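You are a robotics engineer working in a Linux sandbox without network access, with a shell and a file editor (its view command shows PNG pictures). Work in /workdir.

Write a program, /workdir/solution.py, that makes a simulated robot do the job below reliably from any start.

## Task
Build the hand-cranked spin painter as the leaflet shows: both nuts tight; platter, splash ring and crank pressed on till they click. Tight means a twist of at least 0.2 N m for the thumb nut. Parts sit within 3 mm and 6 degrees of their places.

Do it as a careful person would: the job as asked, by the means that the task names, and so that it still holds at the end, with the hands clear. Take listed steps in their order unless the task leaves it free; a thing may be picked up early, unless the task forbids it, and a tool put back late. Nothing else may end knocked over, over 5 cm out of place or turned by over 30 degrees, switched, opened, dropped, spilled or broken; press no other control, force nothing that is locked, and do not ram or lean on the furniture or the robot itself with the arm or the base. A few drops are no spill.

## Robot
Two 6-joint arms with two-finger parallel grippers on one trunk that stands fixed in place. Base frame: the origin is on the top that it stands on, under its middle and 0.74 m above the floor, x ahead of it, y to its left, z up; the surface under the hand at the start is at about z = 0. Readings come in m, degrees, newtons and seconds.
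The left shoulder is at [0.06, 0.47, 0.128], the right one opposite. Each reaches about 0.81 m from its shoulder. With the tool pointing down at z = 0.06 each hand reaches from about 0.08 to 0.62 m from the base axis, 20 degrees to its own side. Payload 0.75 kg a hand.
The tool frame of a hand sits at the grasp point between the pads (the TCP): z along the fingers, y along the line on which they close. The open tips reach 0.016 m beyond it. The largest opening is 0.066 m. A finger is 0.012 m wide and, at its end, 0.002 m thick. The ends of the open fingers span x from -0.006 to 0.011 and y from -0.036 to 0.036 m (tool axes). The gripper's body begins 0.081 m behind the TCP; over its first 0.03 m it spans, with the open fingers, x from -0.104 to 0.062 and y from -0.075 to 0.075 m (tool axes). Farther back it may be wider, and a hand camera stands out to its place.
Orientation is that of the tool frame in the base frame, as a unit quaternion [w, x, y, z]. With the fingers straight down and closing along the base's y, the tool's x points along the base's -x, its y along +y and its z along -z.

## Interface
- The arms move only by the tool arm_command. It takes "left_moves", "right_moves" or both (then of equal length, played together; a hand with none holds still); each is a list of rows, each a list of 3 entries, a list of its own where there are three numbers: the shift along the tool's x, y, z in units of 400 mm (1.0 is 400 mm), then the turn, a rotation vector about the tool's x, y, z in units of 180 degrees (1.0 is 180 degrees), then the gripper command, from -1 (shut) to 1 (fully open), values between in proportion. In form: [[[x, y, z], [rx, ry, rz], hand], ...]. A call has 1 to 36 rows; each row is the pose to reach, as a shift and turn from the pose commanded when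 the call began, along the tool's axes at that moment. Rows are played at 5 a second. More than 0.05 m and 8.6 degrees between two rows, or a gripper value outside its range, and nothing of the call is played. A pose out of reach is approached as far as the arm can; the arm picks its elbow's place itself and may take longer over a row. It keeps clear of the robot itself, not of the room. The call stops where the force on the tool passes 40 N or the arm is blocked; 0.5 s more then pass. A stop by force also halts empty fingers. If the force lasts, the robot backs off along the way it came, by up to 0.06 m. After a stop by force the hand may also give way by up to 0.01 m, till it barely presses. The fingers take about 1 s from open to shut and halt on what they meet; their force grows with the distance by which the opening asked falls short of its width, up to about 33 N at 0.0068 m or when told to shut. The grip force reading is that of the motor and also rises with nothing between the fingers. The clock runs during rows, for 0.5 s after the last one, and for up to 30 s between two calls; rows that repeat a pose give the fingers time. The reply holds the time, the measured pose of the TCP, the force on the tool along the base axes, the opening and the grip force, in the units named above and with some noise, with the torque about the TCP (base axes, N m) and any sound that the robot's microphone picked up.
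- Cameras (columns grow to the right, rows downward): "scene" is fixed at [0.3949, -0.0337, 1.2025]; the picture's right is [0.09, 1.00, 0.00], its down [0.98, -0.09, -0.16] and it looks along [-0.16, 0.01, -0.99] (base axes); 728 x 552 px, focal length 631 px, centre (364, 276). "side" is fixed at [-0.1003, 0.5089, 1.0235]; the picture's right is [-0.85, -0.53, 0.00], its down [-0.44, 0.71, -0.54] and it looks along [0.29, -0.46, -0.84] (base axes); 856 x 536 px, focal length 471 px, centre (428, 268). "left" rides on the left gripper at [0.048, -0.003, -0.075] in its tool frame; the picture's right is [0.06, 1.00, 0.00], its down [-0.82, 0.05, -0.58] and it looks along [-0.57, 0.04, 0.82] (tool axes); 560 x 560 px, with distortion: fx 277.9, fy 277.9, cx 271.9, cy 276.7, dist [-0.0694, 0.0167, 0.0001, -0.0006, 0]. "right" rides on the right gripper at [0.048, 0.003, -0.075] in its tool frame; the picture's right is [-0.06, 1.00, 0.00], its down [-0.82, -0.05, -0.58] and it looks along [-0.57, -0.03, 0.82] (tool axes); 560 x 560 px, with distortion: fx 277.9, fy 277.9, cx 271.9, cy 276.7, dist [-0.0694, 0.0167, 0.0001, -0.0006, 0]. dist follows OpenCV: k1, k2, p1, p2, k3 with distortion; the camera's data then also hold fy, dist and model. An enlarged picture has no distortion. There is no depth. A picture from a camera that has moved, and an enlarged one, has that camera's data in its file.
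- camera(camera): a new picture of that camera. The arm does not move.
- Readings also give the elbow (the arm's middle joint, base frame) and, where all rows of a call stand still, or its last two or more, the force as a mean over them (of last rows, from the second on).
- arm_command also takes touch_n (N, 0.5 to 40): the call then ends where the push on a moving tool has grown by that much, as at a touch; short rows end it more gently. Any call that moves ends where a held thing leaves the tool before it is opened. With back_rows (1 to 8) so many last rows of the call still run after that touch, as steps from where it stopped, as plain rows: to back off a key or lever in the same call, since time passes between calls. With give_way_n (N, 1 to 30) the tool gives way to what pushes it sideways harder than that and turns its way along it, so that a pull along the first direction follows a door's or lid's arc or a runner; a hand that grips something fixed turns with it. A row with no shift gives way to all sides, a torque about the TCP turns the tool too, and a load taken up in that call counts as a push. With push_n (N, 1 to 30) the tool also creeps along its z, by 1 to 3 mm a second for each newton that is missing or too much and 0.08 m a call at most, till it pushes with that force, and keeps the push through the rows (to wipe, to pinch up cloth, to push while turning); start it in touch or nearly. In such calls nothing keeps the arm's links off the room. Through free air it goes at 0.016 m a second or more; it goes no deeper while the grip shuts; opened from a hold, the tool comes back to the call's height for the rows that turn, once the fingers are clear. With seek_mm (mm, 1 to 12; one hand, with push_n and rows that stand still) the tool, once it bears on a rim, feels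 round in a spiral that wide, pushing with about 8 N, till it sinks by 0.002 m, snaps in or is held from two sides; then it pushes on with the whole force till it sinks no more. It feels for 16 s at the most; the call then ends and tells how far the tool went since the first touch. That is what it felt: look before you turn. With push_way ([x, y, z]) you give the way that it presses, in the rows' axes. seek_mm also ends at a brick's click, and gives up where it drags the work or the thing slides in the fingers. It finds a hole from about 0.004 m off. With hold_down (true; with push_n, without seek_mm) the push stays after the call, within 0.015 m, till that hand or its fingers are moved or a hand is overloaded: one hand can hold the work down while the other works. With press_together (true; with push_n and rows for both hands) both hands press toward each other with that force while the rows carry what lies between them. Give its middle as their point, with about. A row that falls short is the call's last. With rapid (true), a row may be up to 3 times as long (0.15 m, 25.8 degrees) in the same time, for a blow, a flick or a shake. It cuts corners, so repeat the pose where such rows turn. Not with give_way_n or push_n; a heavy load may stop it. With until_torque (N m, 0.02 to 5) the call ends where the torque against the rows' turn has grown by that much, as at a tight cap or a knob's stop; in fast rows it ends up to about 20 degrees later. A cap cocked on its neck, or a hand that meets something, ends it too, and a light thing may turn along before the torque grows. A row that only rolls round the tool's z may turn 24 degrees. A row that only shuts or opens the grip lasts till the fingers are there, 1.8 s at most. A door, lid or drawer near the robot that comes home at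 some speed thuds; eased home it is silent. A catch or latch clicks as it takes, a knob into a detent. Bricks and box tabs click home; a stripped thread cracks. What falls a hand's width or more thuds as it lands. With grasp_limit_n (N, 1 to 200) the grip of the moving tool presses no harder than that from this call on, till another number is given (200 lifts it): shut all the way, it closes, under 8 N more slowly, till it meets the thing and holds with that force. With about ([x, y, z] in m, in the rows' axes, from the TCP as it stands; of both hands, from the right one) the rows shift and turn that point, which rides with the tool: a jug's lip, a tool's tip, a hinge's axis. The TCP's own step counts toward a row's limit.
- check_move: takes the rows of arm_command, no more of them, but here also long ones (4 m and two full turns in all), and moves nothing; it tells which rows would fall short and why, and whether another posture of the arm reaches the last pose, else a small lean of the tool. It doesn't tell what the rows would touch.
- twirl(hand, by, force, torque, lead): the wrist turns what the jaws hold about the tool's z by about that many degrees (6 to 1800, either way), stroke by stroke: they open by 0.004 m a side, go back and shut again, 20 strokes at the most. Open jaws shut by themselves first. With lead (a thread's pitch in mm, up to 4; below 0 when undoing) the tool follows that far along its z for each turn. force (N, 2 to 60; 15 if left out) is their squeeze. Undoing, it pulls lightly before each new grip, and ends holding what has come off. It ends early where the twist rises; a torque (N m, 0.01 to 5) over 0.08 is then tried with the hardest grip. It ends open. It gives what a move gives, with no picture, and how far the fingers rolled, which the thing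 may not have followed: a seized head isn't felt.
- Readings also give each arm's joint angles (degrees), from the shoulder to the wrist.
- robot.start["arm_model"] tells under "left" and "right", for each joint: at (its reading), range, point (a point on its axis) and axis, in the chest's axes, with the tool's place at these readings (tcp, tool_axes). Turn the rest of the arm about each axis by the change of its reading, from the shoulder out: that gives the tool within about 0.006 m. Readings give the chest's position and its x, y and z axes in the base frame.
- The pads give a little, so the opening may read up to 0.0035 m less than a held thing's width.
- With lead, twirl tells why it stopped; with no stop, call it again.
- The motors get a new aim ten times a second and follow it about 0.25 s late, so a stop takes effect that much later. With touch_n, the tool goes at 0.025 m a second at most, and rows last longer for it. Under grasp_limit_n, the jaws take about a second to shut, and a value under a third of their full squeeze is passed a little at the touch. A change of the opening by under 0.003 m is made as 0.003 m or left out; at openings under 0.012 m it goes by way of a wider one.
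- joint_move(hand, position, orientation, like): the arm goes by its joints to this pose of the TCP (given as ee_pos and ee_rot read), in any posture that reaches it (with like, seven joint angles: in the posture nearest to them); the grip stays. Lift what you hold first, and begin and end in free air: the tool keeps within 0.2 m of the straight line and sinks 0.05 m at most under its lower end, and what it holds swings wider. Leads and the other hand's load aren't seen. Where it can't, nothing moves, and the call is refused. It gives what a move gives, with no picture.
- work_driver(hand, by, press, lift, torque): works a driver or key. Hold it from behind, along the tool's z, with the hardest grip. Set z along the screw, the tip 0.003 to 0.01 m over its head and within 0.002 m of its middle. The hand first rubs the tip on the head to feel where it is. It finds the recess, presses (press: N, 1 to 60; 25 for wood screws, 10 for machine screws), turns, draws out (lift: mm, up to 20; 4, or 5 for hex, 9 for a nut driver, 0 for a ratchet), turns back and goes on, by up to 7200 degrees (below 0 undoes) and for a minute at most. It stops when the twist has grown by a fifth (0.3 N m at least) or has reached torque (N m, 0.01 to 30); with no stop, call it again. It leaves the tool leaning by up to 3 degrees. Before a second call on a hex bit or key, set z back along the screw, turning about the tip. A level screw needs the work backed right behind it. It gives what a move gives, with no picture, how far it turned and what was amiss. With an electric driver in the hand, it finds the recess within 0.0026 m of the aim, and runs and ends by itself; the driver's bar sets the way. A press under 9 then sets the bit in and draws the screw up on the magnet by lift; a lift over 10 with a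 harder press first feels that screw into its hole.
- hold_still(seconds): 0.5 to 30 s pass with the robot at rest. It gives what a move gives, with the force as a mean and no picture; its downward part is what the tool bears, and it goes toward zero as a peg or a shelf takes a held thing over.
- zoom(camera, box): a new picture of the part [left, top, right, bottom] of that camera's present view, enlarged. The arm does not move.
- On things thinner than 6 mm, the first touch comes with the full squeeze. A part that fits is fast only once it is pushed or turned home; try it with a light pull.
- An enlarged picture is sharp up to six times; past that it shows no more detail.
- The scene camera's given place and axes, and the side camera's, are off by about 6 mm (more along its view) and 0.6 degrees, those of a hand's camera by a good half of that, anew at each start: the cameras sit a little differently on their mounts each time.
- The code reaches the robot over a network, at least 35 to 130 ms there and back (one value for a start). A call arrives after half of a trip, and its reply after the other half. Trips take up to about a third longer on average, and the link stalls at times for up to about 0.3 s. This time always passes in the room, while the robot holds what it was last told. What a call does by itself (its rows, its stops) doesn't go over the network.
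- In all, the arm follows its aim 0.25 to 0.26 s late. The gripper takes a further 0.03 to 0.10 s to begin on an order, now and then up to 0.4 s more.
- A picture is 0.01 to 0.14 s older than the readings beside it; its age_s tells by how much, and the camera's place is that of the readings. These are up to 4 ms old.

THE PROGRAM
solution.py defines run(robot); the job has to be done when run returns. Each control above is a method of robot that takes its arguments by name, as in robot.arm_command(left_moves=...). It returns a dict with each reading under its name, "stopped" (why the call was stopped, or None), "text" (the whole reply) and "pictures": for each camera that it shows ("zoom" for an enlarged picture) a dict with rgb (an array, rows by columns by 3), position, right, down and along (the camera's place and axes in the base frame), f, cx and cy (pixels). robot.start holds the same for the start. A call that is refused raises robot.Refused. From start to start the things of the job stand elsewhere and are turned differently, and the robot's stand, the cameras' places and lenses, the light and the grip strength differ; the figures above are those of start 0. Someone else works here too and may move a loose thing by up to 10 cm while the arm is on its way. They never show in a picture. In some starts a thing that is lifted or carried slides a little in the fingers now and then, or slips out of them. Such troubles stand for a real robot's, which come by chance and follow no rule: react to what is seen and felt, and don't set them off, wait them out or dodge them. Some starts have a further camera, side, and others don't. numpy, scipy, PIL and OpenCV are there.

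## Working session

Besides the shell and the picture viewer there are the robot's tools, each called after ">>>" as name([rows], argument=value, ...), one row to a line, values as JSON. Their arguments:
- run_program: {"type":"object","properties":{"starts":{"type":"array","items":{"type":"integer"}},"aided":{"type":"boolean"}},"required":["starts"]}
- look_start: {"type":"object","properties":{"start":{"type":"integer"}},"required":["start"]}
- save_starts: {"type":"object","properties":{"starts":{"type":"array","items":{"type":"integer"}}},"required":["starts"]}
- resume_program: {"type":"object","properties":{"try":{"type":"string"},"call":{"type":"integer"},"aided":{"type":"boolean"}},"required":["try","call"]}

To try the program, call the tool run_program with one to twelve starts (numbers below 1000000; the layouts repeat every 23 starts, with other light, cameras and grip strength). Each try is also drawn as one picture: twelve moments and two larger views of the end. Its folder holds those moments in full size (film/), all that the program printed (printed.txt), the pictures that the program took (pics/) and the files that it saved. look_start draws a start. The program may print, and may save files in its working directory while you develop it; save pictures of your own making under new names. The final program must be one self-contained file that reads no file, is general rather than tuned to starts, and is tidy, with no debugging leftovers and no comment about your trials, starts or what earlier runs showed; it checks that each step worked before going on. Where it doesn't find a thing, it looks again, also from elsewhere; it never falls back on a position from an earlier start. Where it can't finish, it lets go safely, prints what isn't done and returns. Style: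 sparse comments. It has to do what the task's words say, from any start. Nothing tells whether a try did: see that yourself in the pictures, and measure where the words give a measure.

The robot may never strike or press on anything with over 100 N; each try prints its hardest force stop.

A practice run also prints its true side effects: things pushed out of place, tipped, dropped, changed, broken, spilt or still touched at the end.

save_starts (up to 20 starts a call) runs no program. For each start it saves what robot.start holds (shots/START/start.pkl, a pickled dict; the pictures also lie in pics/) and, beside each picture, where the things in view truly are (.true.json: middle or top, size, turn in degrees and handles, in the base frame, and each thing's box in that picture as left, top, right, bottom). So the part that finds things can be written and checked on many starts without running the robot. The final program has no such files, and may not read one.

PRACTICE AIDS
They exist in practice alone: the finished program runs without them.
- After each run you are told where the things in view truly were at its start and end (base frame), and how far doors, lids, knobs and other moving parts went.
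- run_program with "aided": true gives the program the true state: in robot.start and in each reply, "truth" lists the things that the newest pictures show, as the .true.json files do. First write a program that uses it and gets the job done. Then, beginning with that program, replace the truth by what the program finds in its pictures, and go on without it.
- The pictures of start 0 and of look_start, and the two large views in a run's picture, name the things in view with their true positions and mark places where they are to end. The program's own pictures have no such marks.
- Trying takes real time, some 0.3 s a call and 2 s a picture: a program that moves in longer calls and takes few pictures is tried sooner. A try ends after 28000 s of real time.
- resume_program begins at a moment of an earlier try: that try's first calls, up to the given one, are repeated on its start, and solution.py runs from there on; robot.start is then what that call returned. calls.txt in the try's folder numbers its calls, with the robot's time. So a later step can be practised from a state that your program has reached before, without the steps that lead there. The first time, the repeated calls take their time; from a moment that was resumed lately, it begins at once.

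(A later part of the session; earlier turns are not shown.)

```bash
cd /workdir/dev; export PYTHONPATH=.:$PYTHONPATH; for s in 3 4; do (V=1 timeout 280 python fuzz.py 047_start26 0 $s 0.04 > /tmp/fz$s.txt 2>&1) & done; wait; grep -v "approach \[\|lower \[" /tmp/fz3.txt /tmp/fz4.txt -h | grep -B12 -A5 "TROUBLE there is no clear way" | cut -c1-190 | head -60
```

```text
   press 6 [316.76  29.36 106.68] [ 0.  0. 12.] 0.066 
   press 10 [315.04  32.4   93.48] [0. 0. 0.] 0.066 
   press 14 [312.7   36.57  75.43] [ 0.  0. 12.] 0.066 
   press 18 [309.55  42.16  52.95] [0. 0. 0.] 0.066 
   press 22 [305.53  49.27  26.51] [0. 0. 0.] 0.066 
   press 26 [300.61  57.98  -3.37] [0. 0. 0.] 0.066 
   press 30 [294.75  68.33 -36.15] [0. 0. 0.] 0.066 
   press 33 [288.17  79.94 -70.26] [ 0.  0. 12.] 0.066 
   press 36 [ 280.9    92.75 -105.34] [ 0.  0. 12.] 0.066 
check splash ring (-0.06 -0.10 -0.22 | 0.08 0.10 0.00) 0.80 0.90 excess -0.1 
seat 16 77 24
plan crank [594.6 -285.8 12.0 | -63.2 tilt 90.0] relay [350.0 -225.0 -0.0 | -45.0 tilt 0.0] right 20.1 12.6 7.1 [   8.   27.  111.  106.   18. -112.] [ 38.  42.  72.  -6. 104.  -2.] 
TROUBLE there is no clear way for the arm  ['fit', 'bring', 'take', 'take', 'go', 'park', 'go', 'route']
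crank: there is no clear way for the arm
TROUBLE there is no clear way for the arm  ['regroup', 'park', 'go', 'route']
crank: there is no clear way for the arm
find_work (0.03 -0.35 0.00 | 0.00 0.00 0.37) 0.80 0.80 
plan crank [594.6 -285.8 12.0 | -63.2 tilt 90.0] relay [350.0 -225.0 -0.0 | -30.0 tilt 0.0] right 22.3 14.6 7.1 [   8.   27.  111.  106.   18. -112.] [ 42.  42.  71. -13. 103. -13.] 
inspect crank [594.1 -285.9 12.0 | -63.8 tilt 90.0] 0.80 0.90  
grasp width 0.015 0.016 30 
```

>>> run_program(starts=[94,95,96,97,98,99])

```text
start 94: the program ran to its end; ended at 2204 s after 1797 calls; force stops 0; side effects: none; picture: runs/053_start94/film.png
truly, at the start (base frame, m): spinner base middle [0.297, 0.025, 0.038], turned -89.0 degrees; axle collar middle [0.209, -0.299, 0.004], turned 65.0 degrees; axle collar middle [0.235, -0.372, 0.004], turned -33.0 degrees; axle collar middle [0.51, -0.325, 0.004], turned -143.0 degrees; large gear middle [0.393, -0.219, 0.026], turned -90.0 degrees; medium gear middle [0.341, -0.34, 0.013], turned -40.0 degrees; small gear middle [0.412, -0.427, 0.03], turned -13.0 degrees; bridge plate middle [0.143, -0.071, 0.009], turned 87.0 degrees; long spacer middle [0.52, -0.241, 0.018], turned 147.0 degrees; washer middle [0.479, -0.052, 0.014], turned -103.0 degrees; long spacer middle [0.307, -0.221, 0.018], turned 155.0 degrees; washer middle [0.467, -0.102, 0.014], turned -103.0 degrees; splash tub middle [0.077, 0.198, 0.028], turned 11.0 degrees; small blank canvas middle [0.533, 0.377, 0.009], turned 131.0 degrees; thumb nut middle [0.215, 0.276, 0.007], turned -123.0 degrees; thumb nut middle [0.477, 0.051, 0.007], turned 28.0 degrees
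truly, at the end (base frame, m): spinner base middle [0.295, 0.023, 0.038], turned -88.0 degrees; axle collar middle [0.294, 0.083, 0.022], turned -47.0 degrees; large gear middle [0.298, -0.044, 0.052], turned -33.0 degrees; medium gear middle [0.295, 0.037, 0.039], turned 65.0 degrees; small gear middle [0.293, 0.082, 0.056], turned 106.0 degrees; bridge plate middle [0.295, 0.023, 0.061], turned -88.0 degrees; long spacer middle [0.301, -0.122, 0.035], turned -76.0 degrees; washer middle [0.289, 0.168, 0.062], turned -133.0 degrees; long spacer middle [0.289, 0.168, 0.035], turned -157.0 degrees; washer middle [0.301, -0.121, 0.062], turned 35.0 degrees; splash tub middle [0.294, 0.082, 0.089], turned 87.0 degrees; small blank canvas middle [0.355, 0.416, 0.009], turned -10.0 degrees; thumb nut middle [0.301, -0.122, 0.069], turned 170.0 degrees; thumb nut middle [0.29, 0.168, 0.069], turned -79.0 degrees; platter middle [0.293, 0.082, 0.089], turned 114.0 degrees; splash ring middle [0.405, 0.306, 0.012], turned -2.0 degrees
axle collar: the part slipped out of the fingers
axle collar: the hand met something on its way down
axle collar: the hand met something on its way down
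axle collar: the hand met something on its way down
axle collar: the hand met something on its way down
axle collar: the hand met something on its way down
axle collar: the hand met something on its way down
axle collar: the hand met something on its way down
small gear: the part slipped out of the fingers
washer: the part slipped out of the fingers
thumb nut: the part slipped out of the fingers
thumb nut: the thumb nut lies otherwise than it had seemed
thumb nut: the part slipped out of the fingers
platter: the part slipped out of the fingers
small blank canvas: the part slipped out of the fingers
small blank canvas: the small blank canvas was not where it had been seen
small blank canvas: the small blank canvas does not go on
small blank canvas: the small blank canvas lies otherwise than it had seemed
15 kind.falls[0]
           ~~~~~~~~~~~~~~~^^^
IndexError: list index out of range

start 95: the program ran to its end; ended at 3673 s after 2478 calls; force stops 0; side effects: none; picture: runs/053_start95/film.png
truly, at the start (base frame, m): spinner base middle [0.286, -0.021, 0.038], turned -86.0 degrees; axle collar middle [0.095, -0.028, 0.004], turned -151.0 degrees; axle collar middle [0.048, -0.274, 0.004], turned 37.0 degrees; axle collar middle [0.424, -0.422, 0.004], turned 44.0 degrees; large gear middle [0.464, -0.244, 0.026], turned 6.0 degrees; medium gear middle [0.203, -0.428, 0.013], turned -153.0 degrees; small gear middle [0.317, -0.322, 0.03], turned -19.0 degrees; bridge plate middle [0.414, 0.018, 0.02], turned -94.0 degrees; long spacer middle [0.252, -0.271, 0.018], turned 84.0 degrees; washer middle [0.503, -0.095, 0.014], turned -101.0 degrees; long spacer middle [0.345, -0.252, 0.018], turned 57.0 degrees; washer middle [0.493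, -0.146, 0.014], turned -101.0 degrees; splash tub middle [0.249, 0.232, 0.028], turned -90.0 degrees; small blank canvas middle [0.398, 0.429, 0.009], turned 12.0 degrees; thumb nut middle [0.572, 0.355, 0.007], turned 76.0 degrees; thumb nut middle [0.155, 0.103, 0.007], turned -72.0 degrees
truly, at the end (base frame, m): spinner base middle [0.274, -0.019, 0.038], turned -84.0 degrees; axle collar middle [0.272, -0.005, 0.022], turned -128.0 degrees; axle collar middle [0.389, 0.101, 0.004], turned -178.0 degrees; axle collar middle [0.268, 0.039, 0.022], turned 138.0 degrees; large gear middle [0.28, -0.085, 0.05], turned 36.0 degrees; medium gear middle [0.272, -0.006, 0.039], turned -98.0 degrees; small gear middle [0.268, 0.04, 0.056], turned 17.0 degrees; bridge plate middle [0.274, -0.019, 0.061], turned -84.0 degrees; long spacer middle [0.259, 0.125, 0.035], turned 49.0 degrees; washer middle [0.503, -0.095, 0.014], turned -101.0 degrees; long spacer middle [0.288, -0.164, 0.035], turned 79.0 degrees; washer middle [0.493, -0.146, 0.014], turned -101.0 degrees; splash tub middle [0.267, 0.04, 0.089], turned -40.0 degrees; small blank canvas middle [0.398, 0.429, 0.009], turned 12.0 degrees; thumb nut middle [0.288, -0.163, 0.067], turned 135.0 degrees; thumb nut middle [0.259, 0.125, 0.067], turned 77.0 degrees
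axle collar: the part slipped out of the fingers
axle collar: the axle collar lies otherwise than it had seemed
axle collar: the axle collar was not where it had been seen
axle collar: the axle collar was not where it had been seen
axle collar: the fingers missed the axle collar
axle collar: the axle collar was not where it had been seen
axle collar: no hand can get there
axle collar: no hand can get there
GAVE UP 2
small gear: the small gear has left the fingers
long spacer: the part slipped out of the fingers
washer: the washer is not found
washer: the washer lies otherwise than it had seemed
washer: the washer lies otherwise than it had seemed
washer: the washer lies otherwise than it had seemed
washer: the washer lies otherwise than it had seemed
washer: the washer lies otherwise than it had seemed
washer: the washer lies otherwise than it had seemed
washer: the washer lies otherwise than it had seemed
GAVE UP 9
washer: the washer lies otherwise than it had seemed
washer: the washer lies otherwise than it had seemed
washer: the washer lies otherwise than it had seemed
washer: the washer lies otherwise than it had seemed
washer: the washer lies otherwise than it had seemed
washer: the washer lies otherwise than it had seemed
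washer: the washer lies otherwise than it had seemed
washer: the washer lies otherwise than it had seemed
GAVE UP 10
thumb nut: the thumb nut has left the fingers
platter: the part slipped out of the fingers
platter: the platter was not where it had been seen
platter: the platter was not where it had been seen
platter: the platter was not where it had been seen
platter: the platter lies otherwise than it had seemed
platter: the platter was not where it had been seen
platter: the platter was not where it had been seen
platter: the platter was not where it had been seen
GAVE UP 14
14 .name} could not be fitted")
<run_path>.Failed: the platter could not be fitted

start 96: the program ran to its end; ended at 2219 s after 1692 calls; force stops 0; side effects: none; picture: runs/053_start96/film.png
truly, at the start (base frame, m): spinner base middle [0.274, 0.019, 0.038], turned -88.0 degrees; axle collar middle [0.198, -0.331, 0.004], turned -39.0 degrees; axle collar middle [0.176, -0.177, 0.004], turned -29.0 degrees; axle collar middle [0.133, -0.172, 0.004], turned 82.0 degrees; large gear middle [0.306, -0.239, 0.026], turned -79.0 degrees; medium gear middle [0.35, -0.475, 0.013], turned -99.0 degrees; small gear middle [0.103, -0.002, 0.03], turned -9.0 degrees; bridge plate middle [0.418, 0.014, 0.02], turned -89.0 degrees; long spacer middle [0.66, -0.281, 0.018], turned 45.0 degrees; washer middle [0.489, -0.027, 0.014], turned -97.0 degrees; long spacer middle [0.093, -0.119, 0.018], turned -71.0 degrees; washer middle [0.483, -0.079, 0.014], turned -97.0 degrees; splash tub middle [0.288, 0.306, 0.028], turned -83.0 degrees; small blank canvas middle [0.459, 0.42, 0.009], turned -21.0 degrees; thumb nut middle [0.549, 0.271, 0.007], turned 31.0 degrees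; thumb nut middle [0.128, 0.058, 0.007], turned -80.0 degrees
truly, at the end (base frame, m): spinner base middle [0.272, 0.017, 0.038], turned -90.0 degrees; large gear middle [0.273, -0.05, 0.052], turned -45.0 degrees; bridge plate middle [0.272, 0.017, 0.061], turned -90.0 degrees; long spacer middle [0.273, -0.128, 0.035], turned -121.0 degrees; washer middle [0.272, 0.162, 0.062], turned -54.0 degrees; long spacer middle [0.272, 0.162, 0.035], turned -40.0 degrees; washer middle [0.273, -0.128, 0.062], turned -174.0 degrees; splash tub middle [0.272, 0.077, 0.089], turned -69.0 degrees; small blank canvas middle [0.431, 0.28, 0.025], turned -54.0 degrees; thumb nut middle [0.273, -0.128, 0.069], turned -102.0 degrees; thumb nut middle [0.272, 0.162, 0.069], turned -79.0 degrees; platter middle [0.272, 0.076, 0.089], turned 180.0 degrees; splash ring middle [0.272, 0.077, 0.122], turned 14.0 degrees; crank middle [0.273, -0.067, 0.083], turned -90.0 degrees; measuring cup middle [0.355, 0.608, 0.024], turned -90.0 degrees; flower strainer middle [0.44, 0.64, 0.027], turned -90.0 degrees
axle collar: the axle collar has left the fingers
small gear: the part slipped out of the fingers
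washer: the part slipped out of the fingers
thumb nut: the thumb nut has left the fingers
thumb nut: the part slipped out of the fingers
thumb nut: the thumb nut lies otherwise than it had seemed
platter: the platter has left the fingers
small blank canvas: the part slipped out of the fingers
small blank canvas: the small blank canvas lies otherwise than it had seemed
small blank canvas: the small blank canvas lies otherwise than it had seemed
small blank canvas: the small blank canvas was not where it had been seen
small blank canvas: the small blank canvas lies otherwise than it had seemed
small blank canvas: the small blank canvas was not where it had been seen
small blank canvas: the small blank canvas lies otherwise than it had seemed
small blank canvas: the small blank canvas lies otherwise than it had seemed
GAVE UP 15
crank: the crank has left the fingers
crank: the place of the crank is not seen
crank: the place of the crank is not seen
done 2216.2 3420

start 97: the program ran to its end; ended at 2291 s after 1911 calls; force stops 0; side effects: none; picture: runs/053_start97/film.png
truly, at the start (base frame, m): spinner base middle [0.297, -0.089, 0.038], turned -89.0 degrees; axle collar middle [0.496, -0.288, 0.004], turned 1.0 degrees; axle collar middle [0.37, -0.518, 0.004], turned 38.0 degrees; axle collar middle [0.294, -0.48, 0.004], turned 55.0 degrees; large gear middle [0.573, -0.395, 0.026], turned 167.0 degrees; medium gear middle [0.433, -0.36, 0.013], turned 2.0 degrees; small gear middle [0.222, -0.383, 0.03], turned -179.0 degrees; bridge plate middle [0.425, -0.079, 0.02], turned -90.0 degrees; long spacer middle [0.315, -0.303, 0.018], turned -36.0 degrees; washer middle [0.494, -0.172, 0.014], turned -86.0 degrees; long spacer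 middle [0.169, -0.004, 0.018], turned 155.0 degrees; washer middle [0.498, -0.224, 0.014], turned -86.0 degrees; splash tub middle [0.274, 0.212, 0.028], turned -77.0 degrees; small blank canvas middle [0.06, 0.097, 0.009], turned 172.0 degrees; thumb nut middle [0.487, -0.013, 0.007], turned 151.0 degrees; thumb nut middle [0.384, 0.141, 0.007], turned 98.0 degrees
truly, at the end (base frame, m): spinner base middle [0.292, -0.089, 0.038], turned -88.0 degrees; large gear middle [0.294, -0.156, 0.052], turned -115.0 degrees; medium gear middle [0.292, -0.076, 0.039], turned 38.0 degrees; small gear middle [0.291, -0.03, 0.056], turned -176.0 degrees; bridge plate middle [0.292, -0.09, 0.061], turned -88.0 degrees; long spacer middle [0.288, 0.056, 0.036], turned 19.0 degrees; long spacer middle [0.297, -0.234, 0.035], turned 170.0 degrees; washer middle [0.297, -0.234, 0.062], turned -11.0 degrees; splash tub middle [0.29, -0.03, 0.089], turned 180.0 degrees; small blank canvas middle [0.291, -0.03, 0.1], turned -178.0 degrees; thumb nut middle [0.288, 0.056, 0.07], turned -127.0 degrees; thumb nut middle [0.297, -0.234, 0.069], turned 115.0 degrees; platter middle [0.291, -0.03, 0.089], turned -178.0 degrees; splash ring middle [0.29, -0.03, 0.122], turned 167.0 degrees; crank middle [0.295, -0.173, 0.083], turned -88.0 degrees; measuring cup middle [0.355, 0.508, 0.024], turned -90.0 degrees
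axle collar: the part slipped out of the fingers
axle collar: no hand can get there
axle collar: the axle collar was not where it had been seen
small gear: the part slipped out of the fingers
small gear: the small gear lies otherwise than it had seemed
long spacer: the long spacer was not where it had been seen
washer: the part slipped out of the fingers
thumb nut: the part slipped out of the fingers
thumb nut: the thumb nut was not where it had been seen
thumb nut: the thumb nut lies otherwise than it had seemed
splash tub: the splash tub has left the fingers
platter: the platter has left the fingers
crank: the part slipped out of the fingers
done 2289.6 3659

start 98: the program ran to its end; ended at 2023 s after 1696 calls; force stops 0; side effects: none; picture: runs/053_start98/film.png
truly, at the start (base frame, m): spinner base middle [0.282, 0.009, 0.038], turned -92.0 degrees; axle collar middle [0.039, -0.33, 0.004], turned 96.0 degrees; axle collar middle [0.273, -0.247, 0.004], turned 27.0 degrees; axle collar middle [0.521, -0.466, 0.004], turned -157.0 degrees; large gear middle [0.587, -0.304, 0.026], turned 134.0 degrees; medium gear middle [0.404, -0.393, 0.013], turned 0.0 degrees; small gear middle [0.178, -0.202, 0.03], turned -93.0 degrees; bridge plate middle [0.418, 0.033, 0.02], turned -90.0 degrees; long spacer middle [0.318, -0.224, 0.018], turned -164.0 degrees; washer middle [0.488, -0.113, 0.014], turned -79.0 degrees; long spacer middle [0.309, -0.298, 0.018], turned -129.0 degrees; washer middle [0.498, -0.164, 0.014], turned -79.0 degrees; splash tub middle [0.212, 0.284, 0.028], turned -107.0 degrees; small blank canvas middle [0.343, 0.493, 0.009], turned -29.0 degrees; thumb nut middle [0.106, 0.05, 0.007], turned -9.0 degrees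; thumb nut middle [0.5, 0.121, 0.007], turned 31.0 degrees
truly, at the end (base frame, m): spinner base middle [0.285, 0.009, 0.038], turned -92.0 degrees; axle collar middle [0.285, 0.022, 0.022], turned -144.0 degrees; axle collar middle [0.286, 0.067, 0.022], turned -84.0 degrees; large gear middle [0.282, -0.058, 0.052], turned -163.0 degrees; medium gear middle [0.285, 0.022, 0.039], turned 51.0 degrees; small gear middle [0.286, 0.068, 0.056], turned -62.0 degrees; bridge plate middle [0.284, 0.008, 0.061], turned -92.0 degrees; splash tub middle [0.286, 0.067, 0.089], turned -78.0 degrees; small blank canvas middle [0.286, 0.067, 0.1], turned 178.0 degrees; thumb nut middle [0.281, -0.136, 0.069], turned -57.0 degrees; thumb nut middle [0.289, 0.154, 0.069], turned -55.0 degrees; platter middle [0.286, 0.068, 0.089], turned 178.0 degrees; splash ring middle [0.286, 0.067, 0.122], turned -141.0 degrees; crank middle [0.282, -0.075, 0.083], turned -92.0 degrees; measuring cup middle [0.355, 0.608, 0.024], turned -90.0 degrees; flower strainer middle [0.44, 0.64, 0.027], turned -90.0 degrees
axle collar: the part slipped out of the fingers
long spacer: the part slipped out of the fingers
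washer: the part slipped out of the fingers
thumb nut: the part slipped out of the fingers
thumb nut: the thumb nut lies otherwise than it had seemed
thumb nut: the thumb nut was not where it had been seen
thumb nut: the thumb nut lies otherwise than it had seemed
small blank canvas: the part slipped out of the fingers
splash ring: the splash ring has left the fingers
crank: the part slipped out of the fingers
done 2021.0 3148

start 99: the program ran to its end; ended at 1052 s after 900 calls; force stops 0; side effects: none; picture: runs/053_start99/film.png
truly, at the start (base frame, m): spinner base middle [0.263, -0.184, 0.038], turned -85.0 degrees; axle collar middle [0.232, -0.571, 0.004], turned 21.0 degrees; axle collar middle [0.276, -0.449, 0.004], turned 79.0 degrees; axle collar middle [0.333, -0.544, 0.004], turned -92.0 degrees; large gear middle [0.435, -0.447, 0.026], turned 144.0 degrees; medium gear middle [0.573, -0.44, 0.013], turned -52.0 degrees; small gear middle [0.325, -0.615, 0.03], turned -58.0 degrees; bridge plate middle [0.421, -0.174, 0.02], turned -92.0 degrees; long spacer middle [0.22, -0.489, 0.018], turned 67.0 degrees; washer middle [0.487, -0.266, 0.014], turned -91.0 degrees; long spacer middle [0.154, -0.265, 0.018], turned 117.0 degrees; washer middle [0.486, -0.318, 0.014], turned -91.0 degrees; splash tub middle [0.223, 0.09, 0.028], turned 176.0 degrees; small blank canvas middle [0.155, 0.341, 0.009], turned 76.0 degrees; thumb nut middle [0.481, -0.146, 0.007], turned 90.0 degrees; thumb nut middle [0.483, -0.196, 0.007], turned -16.0 degrees
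truly, at the end (base frame, m): spinner base middle [0.262, -0.184, 0.038], turned -85.0 degrees; large gear middle [0.269, -0.251, 0.052], turned -112.0 degrees; medium gear middle [0.261, -0.171, 0.039], turned -3.0 degrees; small gear middle [0.257, -0.125, 0.056], turned 5.0 degrees; bridge plate middle [0.361, -0.176, 0.009], turned -84.0 degrees; long spacer middle [0.276, -0.329, 0.036], turned 133.0 degrees; washer middle [0.487, -0.266, 0.014], turned -91.0 degrees; long spacer middle [0.248, -0.04, 0.036], turned 116.0 degrees; washer middle [0.486, -0.318, 0.014], turned -91.0 degrees; splash tub middle [0.223, 0.09, 0.028], turned 176.0 degrees; small blank canvas middle [0.155, 0.341, 0.009], turned 76.0 degrees; thumb nut middle [0.481, -0.146, 0.007], turned 90.0 degrees; thumb nut middle [0.483, -0.196, 0.007], turned -16.0 degrees; platter middle [0.196, 0.23, 0.013], turned 5.0 degrees; splash ring middle [0.41, 0.13, 0.012], turned 162.0 degrees; crank middle [0.522, -0.564, 0.01], turned 14.0 degrees
axle collar: the part slipped out of the fingers
axle collar: the fingers missed the axle collar
large gear: the part slipped out of the fingers
long spacer: the long spacer has left the fingers
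bridge plate: the part slipped out of the fingers
bridge plate: no hand can bring the bridge plate
bridge plate: no hand can bring the bridge plate
bridge plate: no hand can bring the bridge plate
bridge plate: no hand can bring the bridge plate
bridge plate: no hand can bring the bridge plate
bridge plate: no hand can bring the bridge plate
bridge plate: no hand can bring the bridge plate
GAVE UP 8
8 } could not be fitted")
<run_path>.Failed: the bridge plate could not be fitted
```

```bash
cd /workdir; ls; ls src dev; wc -l src/*.py; ls runs | tail -20
```

```text
dev
pics
runs
shots
solution.py
src
start0
v
dev:
an.py
ba.py
base0.py
c1.py
calrun.py
col.pkl
d1.py
d2.py
d3.py
devwrap.py
dims.py
e1.py
e10.py
e11.py
e12.py
e2.py
e3.py
e4.py
e5.py
e6.py
e7.py
e8.py
e9.py
ed.py
f1.py
f2.py
final.py
fitk.py
fuzz.py
g1.py
g2.py
g3.pkl
g3.py
g4.py
h1.py
h2.py
inject.py
kin0.py
l1.py
l2.py
l3.py
last.py
lg.py
lib.py
m1.py
m2.py
main.py
maindrop.py
mainnoside.py
mainslip.py
mk.py
mkfinal.py
mont.py
names.py
p1.py
p2.py
p3.py
p4.py
p5.py
p6.py
p7.py
q1.py
q2.py
q3.py
q4.py
q5.py
q6.py
r1.py
r2.py
r3.py
s.sh
s1.py
s2.py
s3.py
s4.py
s5.py
s6.py
selfcol.py
sm.sh
stiff.py
t1.py
t2.py
t3.py
t4.py
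t5.py
t6.py
tq.py
tune.py
u1.py
u2.py
u3.py
vf.py
w1.py
w2.py
w3.py
x1.py
x2.py
x3.py
x4.py
x5.py
x6.py
y1.py
y2.py
y3.py
y4.py
y5.py
y6.py
z1.py
z2.py
z3.py
z4.py
z5.py

src:
a_core.py
a_solids.py
b_arm.py
c_calib.py
d_fit.py
e_kinds.py
f_find.py
g_room.py
h_survey.py
i_hands.py
j_build.py
   159 src/a_core.py
   167 src/a_solids.py
   255 src/b_arm.py
    97 src/c_calib.py
    98 src/d_fit.py
   144 src/e_kinds.py
   252 src/f_find.py
   257 src/g_room.py
   201 src/h_survey.py
   216 src/i_hands.py
   417 src/j_build.py
  2263 total
050_start69
050_start70
051_start71
051_start72
051_start74
051_start76
051_start78
051_start79
052_start73
052_start75
052_start77
052_start80
052_start92
052_start93
053_start94
053_start95
053_start96
053_start97
053_start98
053_start99
```

```bash
cd /workdir; wc runs/053_start95/dbg.txt; grep -n -i "washer" runs/053_start95/dbg.txt | head -80 | cut -c1-220
```

```text
  3645  48428 270076 runs/053_start95/dbg.txt
73: 139 washer [488.0 -148.6 13.0 | 0.0 tilt 0.0] 1.29
74: 139 washer [498.3 -97.7 13.0 | 0.0 tilt 0.0] 1.25
81: 139 washer rest [493.0 -123.0 0.0 | 78.6 tilt 0.0] 0.47
1596:1171 ==== seat 9 washer real 1940 clock 1350.5
1597:1247 TROUBLE the washer is not found 
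1607:1261 inspect washer [498.2 -97.0 12.2 | 48.0 tilt 0.0] 0.81 1.00 
1608:1261 TROUBLE the washer lies otherwise than it had seemed 
1618:1276 inspect washer [498.3 -97.2 12.2 | 24.0 tilt 0.0] 0.82 1.00 
1619:1276 TROUBLE the washer lies otherwise than it had seemed 
1629:1291 inspect washer [498.7 -96.8 13.0 | 24.0 tilt 0.0] 0.70 1.00 
1630:1291 TROUBLE the washer lies otherwise than it had seemed 
1640:1306 inspect washer [498.2 -97.0 12.2 | 24.0 tilt 0.0] 0.82 1.00 
1641:1306 TROUBLE the washer lies otherwise than it had seemed 
1651:1321 inspect washer [498.6 -96.8 13.0 | 0.0 tilt 0.0] 0.64 0.92 
1652:1321 TROUBLE the washer lies otherwise than it had seemed 
1662:1336 inspect washer [498.3 -97.1 12.6 | 24.0 tilt 0.0] 0.83 1.00 
1663:1336 TROUBLE the washer lies otherwise than it had seemed 
1673:1351 inspect washer [498.2 -97.4 12.1 | 0.0 tilt 0.0] 0.83 1.00 
1674:1351 TROUBLE the washer lies otherwise than it had seemed 
1676:1353 ==== seat 10 washer real 2531 clock 1722.6
1677:1353 plan washer [489.2 -150.0 0.0 | 0.0 tilt 0.0] direct right 3.3 1.0 2.3 [  38.   43.   64.   -1.   71. -123.] [ 53.  11. 105.  -1.  62. 113.]
1710:1359 inspect washer [487.6 -148.0 11.6 | 48.0 tilt 0.7] 0.72 1.00 
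1711:1359 TROUBLE the washer lies otherwise than it had seemed 
1713:1372 plan washer [489.2 -150.0 0.0 | 0.0 tilt 0.0] direct right 4.5 2.1 2.4 [ 38.  44.  62.  -1.  72. -48.] [ 54.  12. 105.  -1.  62. -66.]
1726:1377 inspect washer [488.1 -148.0 12.2 | 24.0 tilt 0.4] 0.84 1.00 
1727:1377 TROUBLE the washer lies otherwise than it had seemed 
1729:1390 plan washer [499.6 -98.5 0.0 | 0.0 tilt 0.0] direct right 4.9 2.2 2.7 [  41.   54.   44.   -1.   80. -135.] [ 54.  12. 104.  -1.  62. -21.]
1754:1396 inspect washer [498.2 -96.5 12.1 | 48.0 tilt 0.2] 0.73 0.62 
1755:1396 TROUBLE the washer lies otherwise than it had seemed 
1757:1409 plan washer [489.2 -150.0 0.0 | 0.0 tilt 0.0] direct right 6.8 2.5 4.3 [ 38.  44.  64.  -1.  71. -93.] [ 53.  11. 105.  -1.  62. 113.]
1769:1414 inspect washer [488.1 -147.7 12.2 | 48.0 tilt 0.2] 0.78 1.00 
1770:1414 TROUBLE the washer lies otherwise than it had seemed 
1772:1427 plan washer [489.2 -150.0 0.0 | 0.0 tilt 0.0] direct right 6.9 2.5 4.4 [  38.   43.   65.   -1.   71. -153.] [ 54.  12. 105.  -1.  62. -66.]
1785:1433 inspect washer [487.7 -148.0 11.9 | 48.0 tilt 0.1] 0.75 0.75 
1786:1433 TROUBLE the washer lies otherwise than it had seemed 
1788:1446 plan washer [489.2 -150.0 0.0 | 0.0 tilt 0.0] direct right 7.6 3.0 4.7 [  38.   43.   64.   -1.   71. -123.] [ 54.  12. 104.  -1.  62. -21.]
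1801:1451 inspect washer [488.1 -147.7 13.0 | 24.0 tilt 0.0] 0.69 0.92 
1802:1451 TROUBLE the washer lies otherwise than it had seemed 
1804:1464 plan washer [489.2 -150.0 0.0 | 0.0 tilt 0.0] direct right 7.9 3.1 4.8 [ 37.  43.  64.  -1.  71. 131.] [ 54.  11. 106.  -1.  62. 158.]
1816:1469 inspect washer [487.9 -147.8 13.0 | 24.0 tilt 0.0] 0.68 1.00 
1817:1469 TROUBLE the washer lies otherwise than it had seemed 
1819:1482 plan washer [489.2 -150.0 0.0 | 0.0 tilt 0.0] direct right 10.9 4.1 6.8 [ 38.  44.  62.  -1.  72. -48.] [ 54.  11. 106.  -1.  62. 159.]
1831:1487 inspect washer [488.0 -147.9 12.1 | 0.0 tilt 0.4] 0.81 1.00 
1832:1487 TROUBLE the washer lies otherwise than it had seemed 
```

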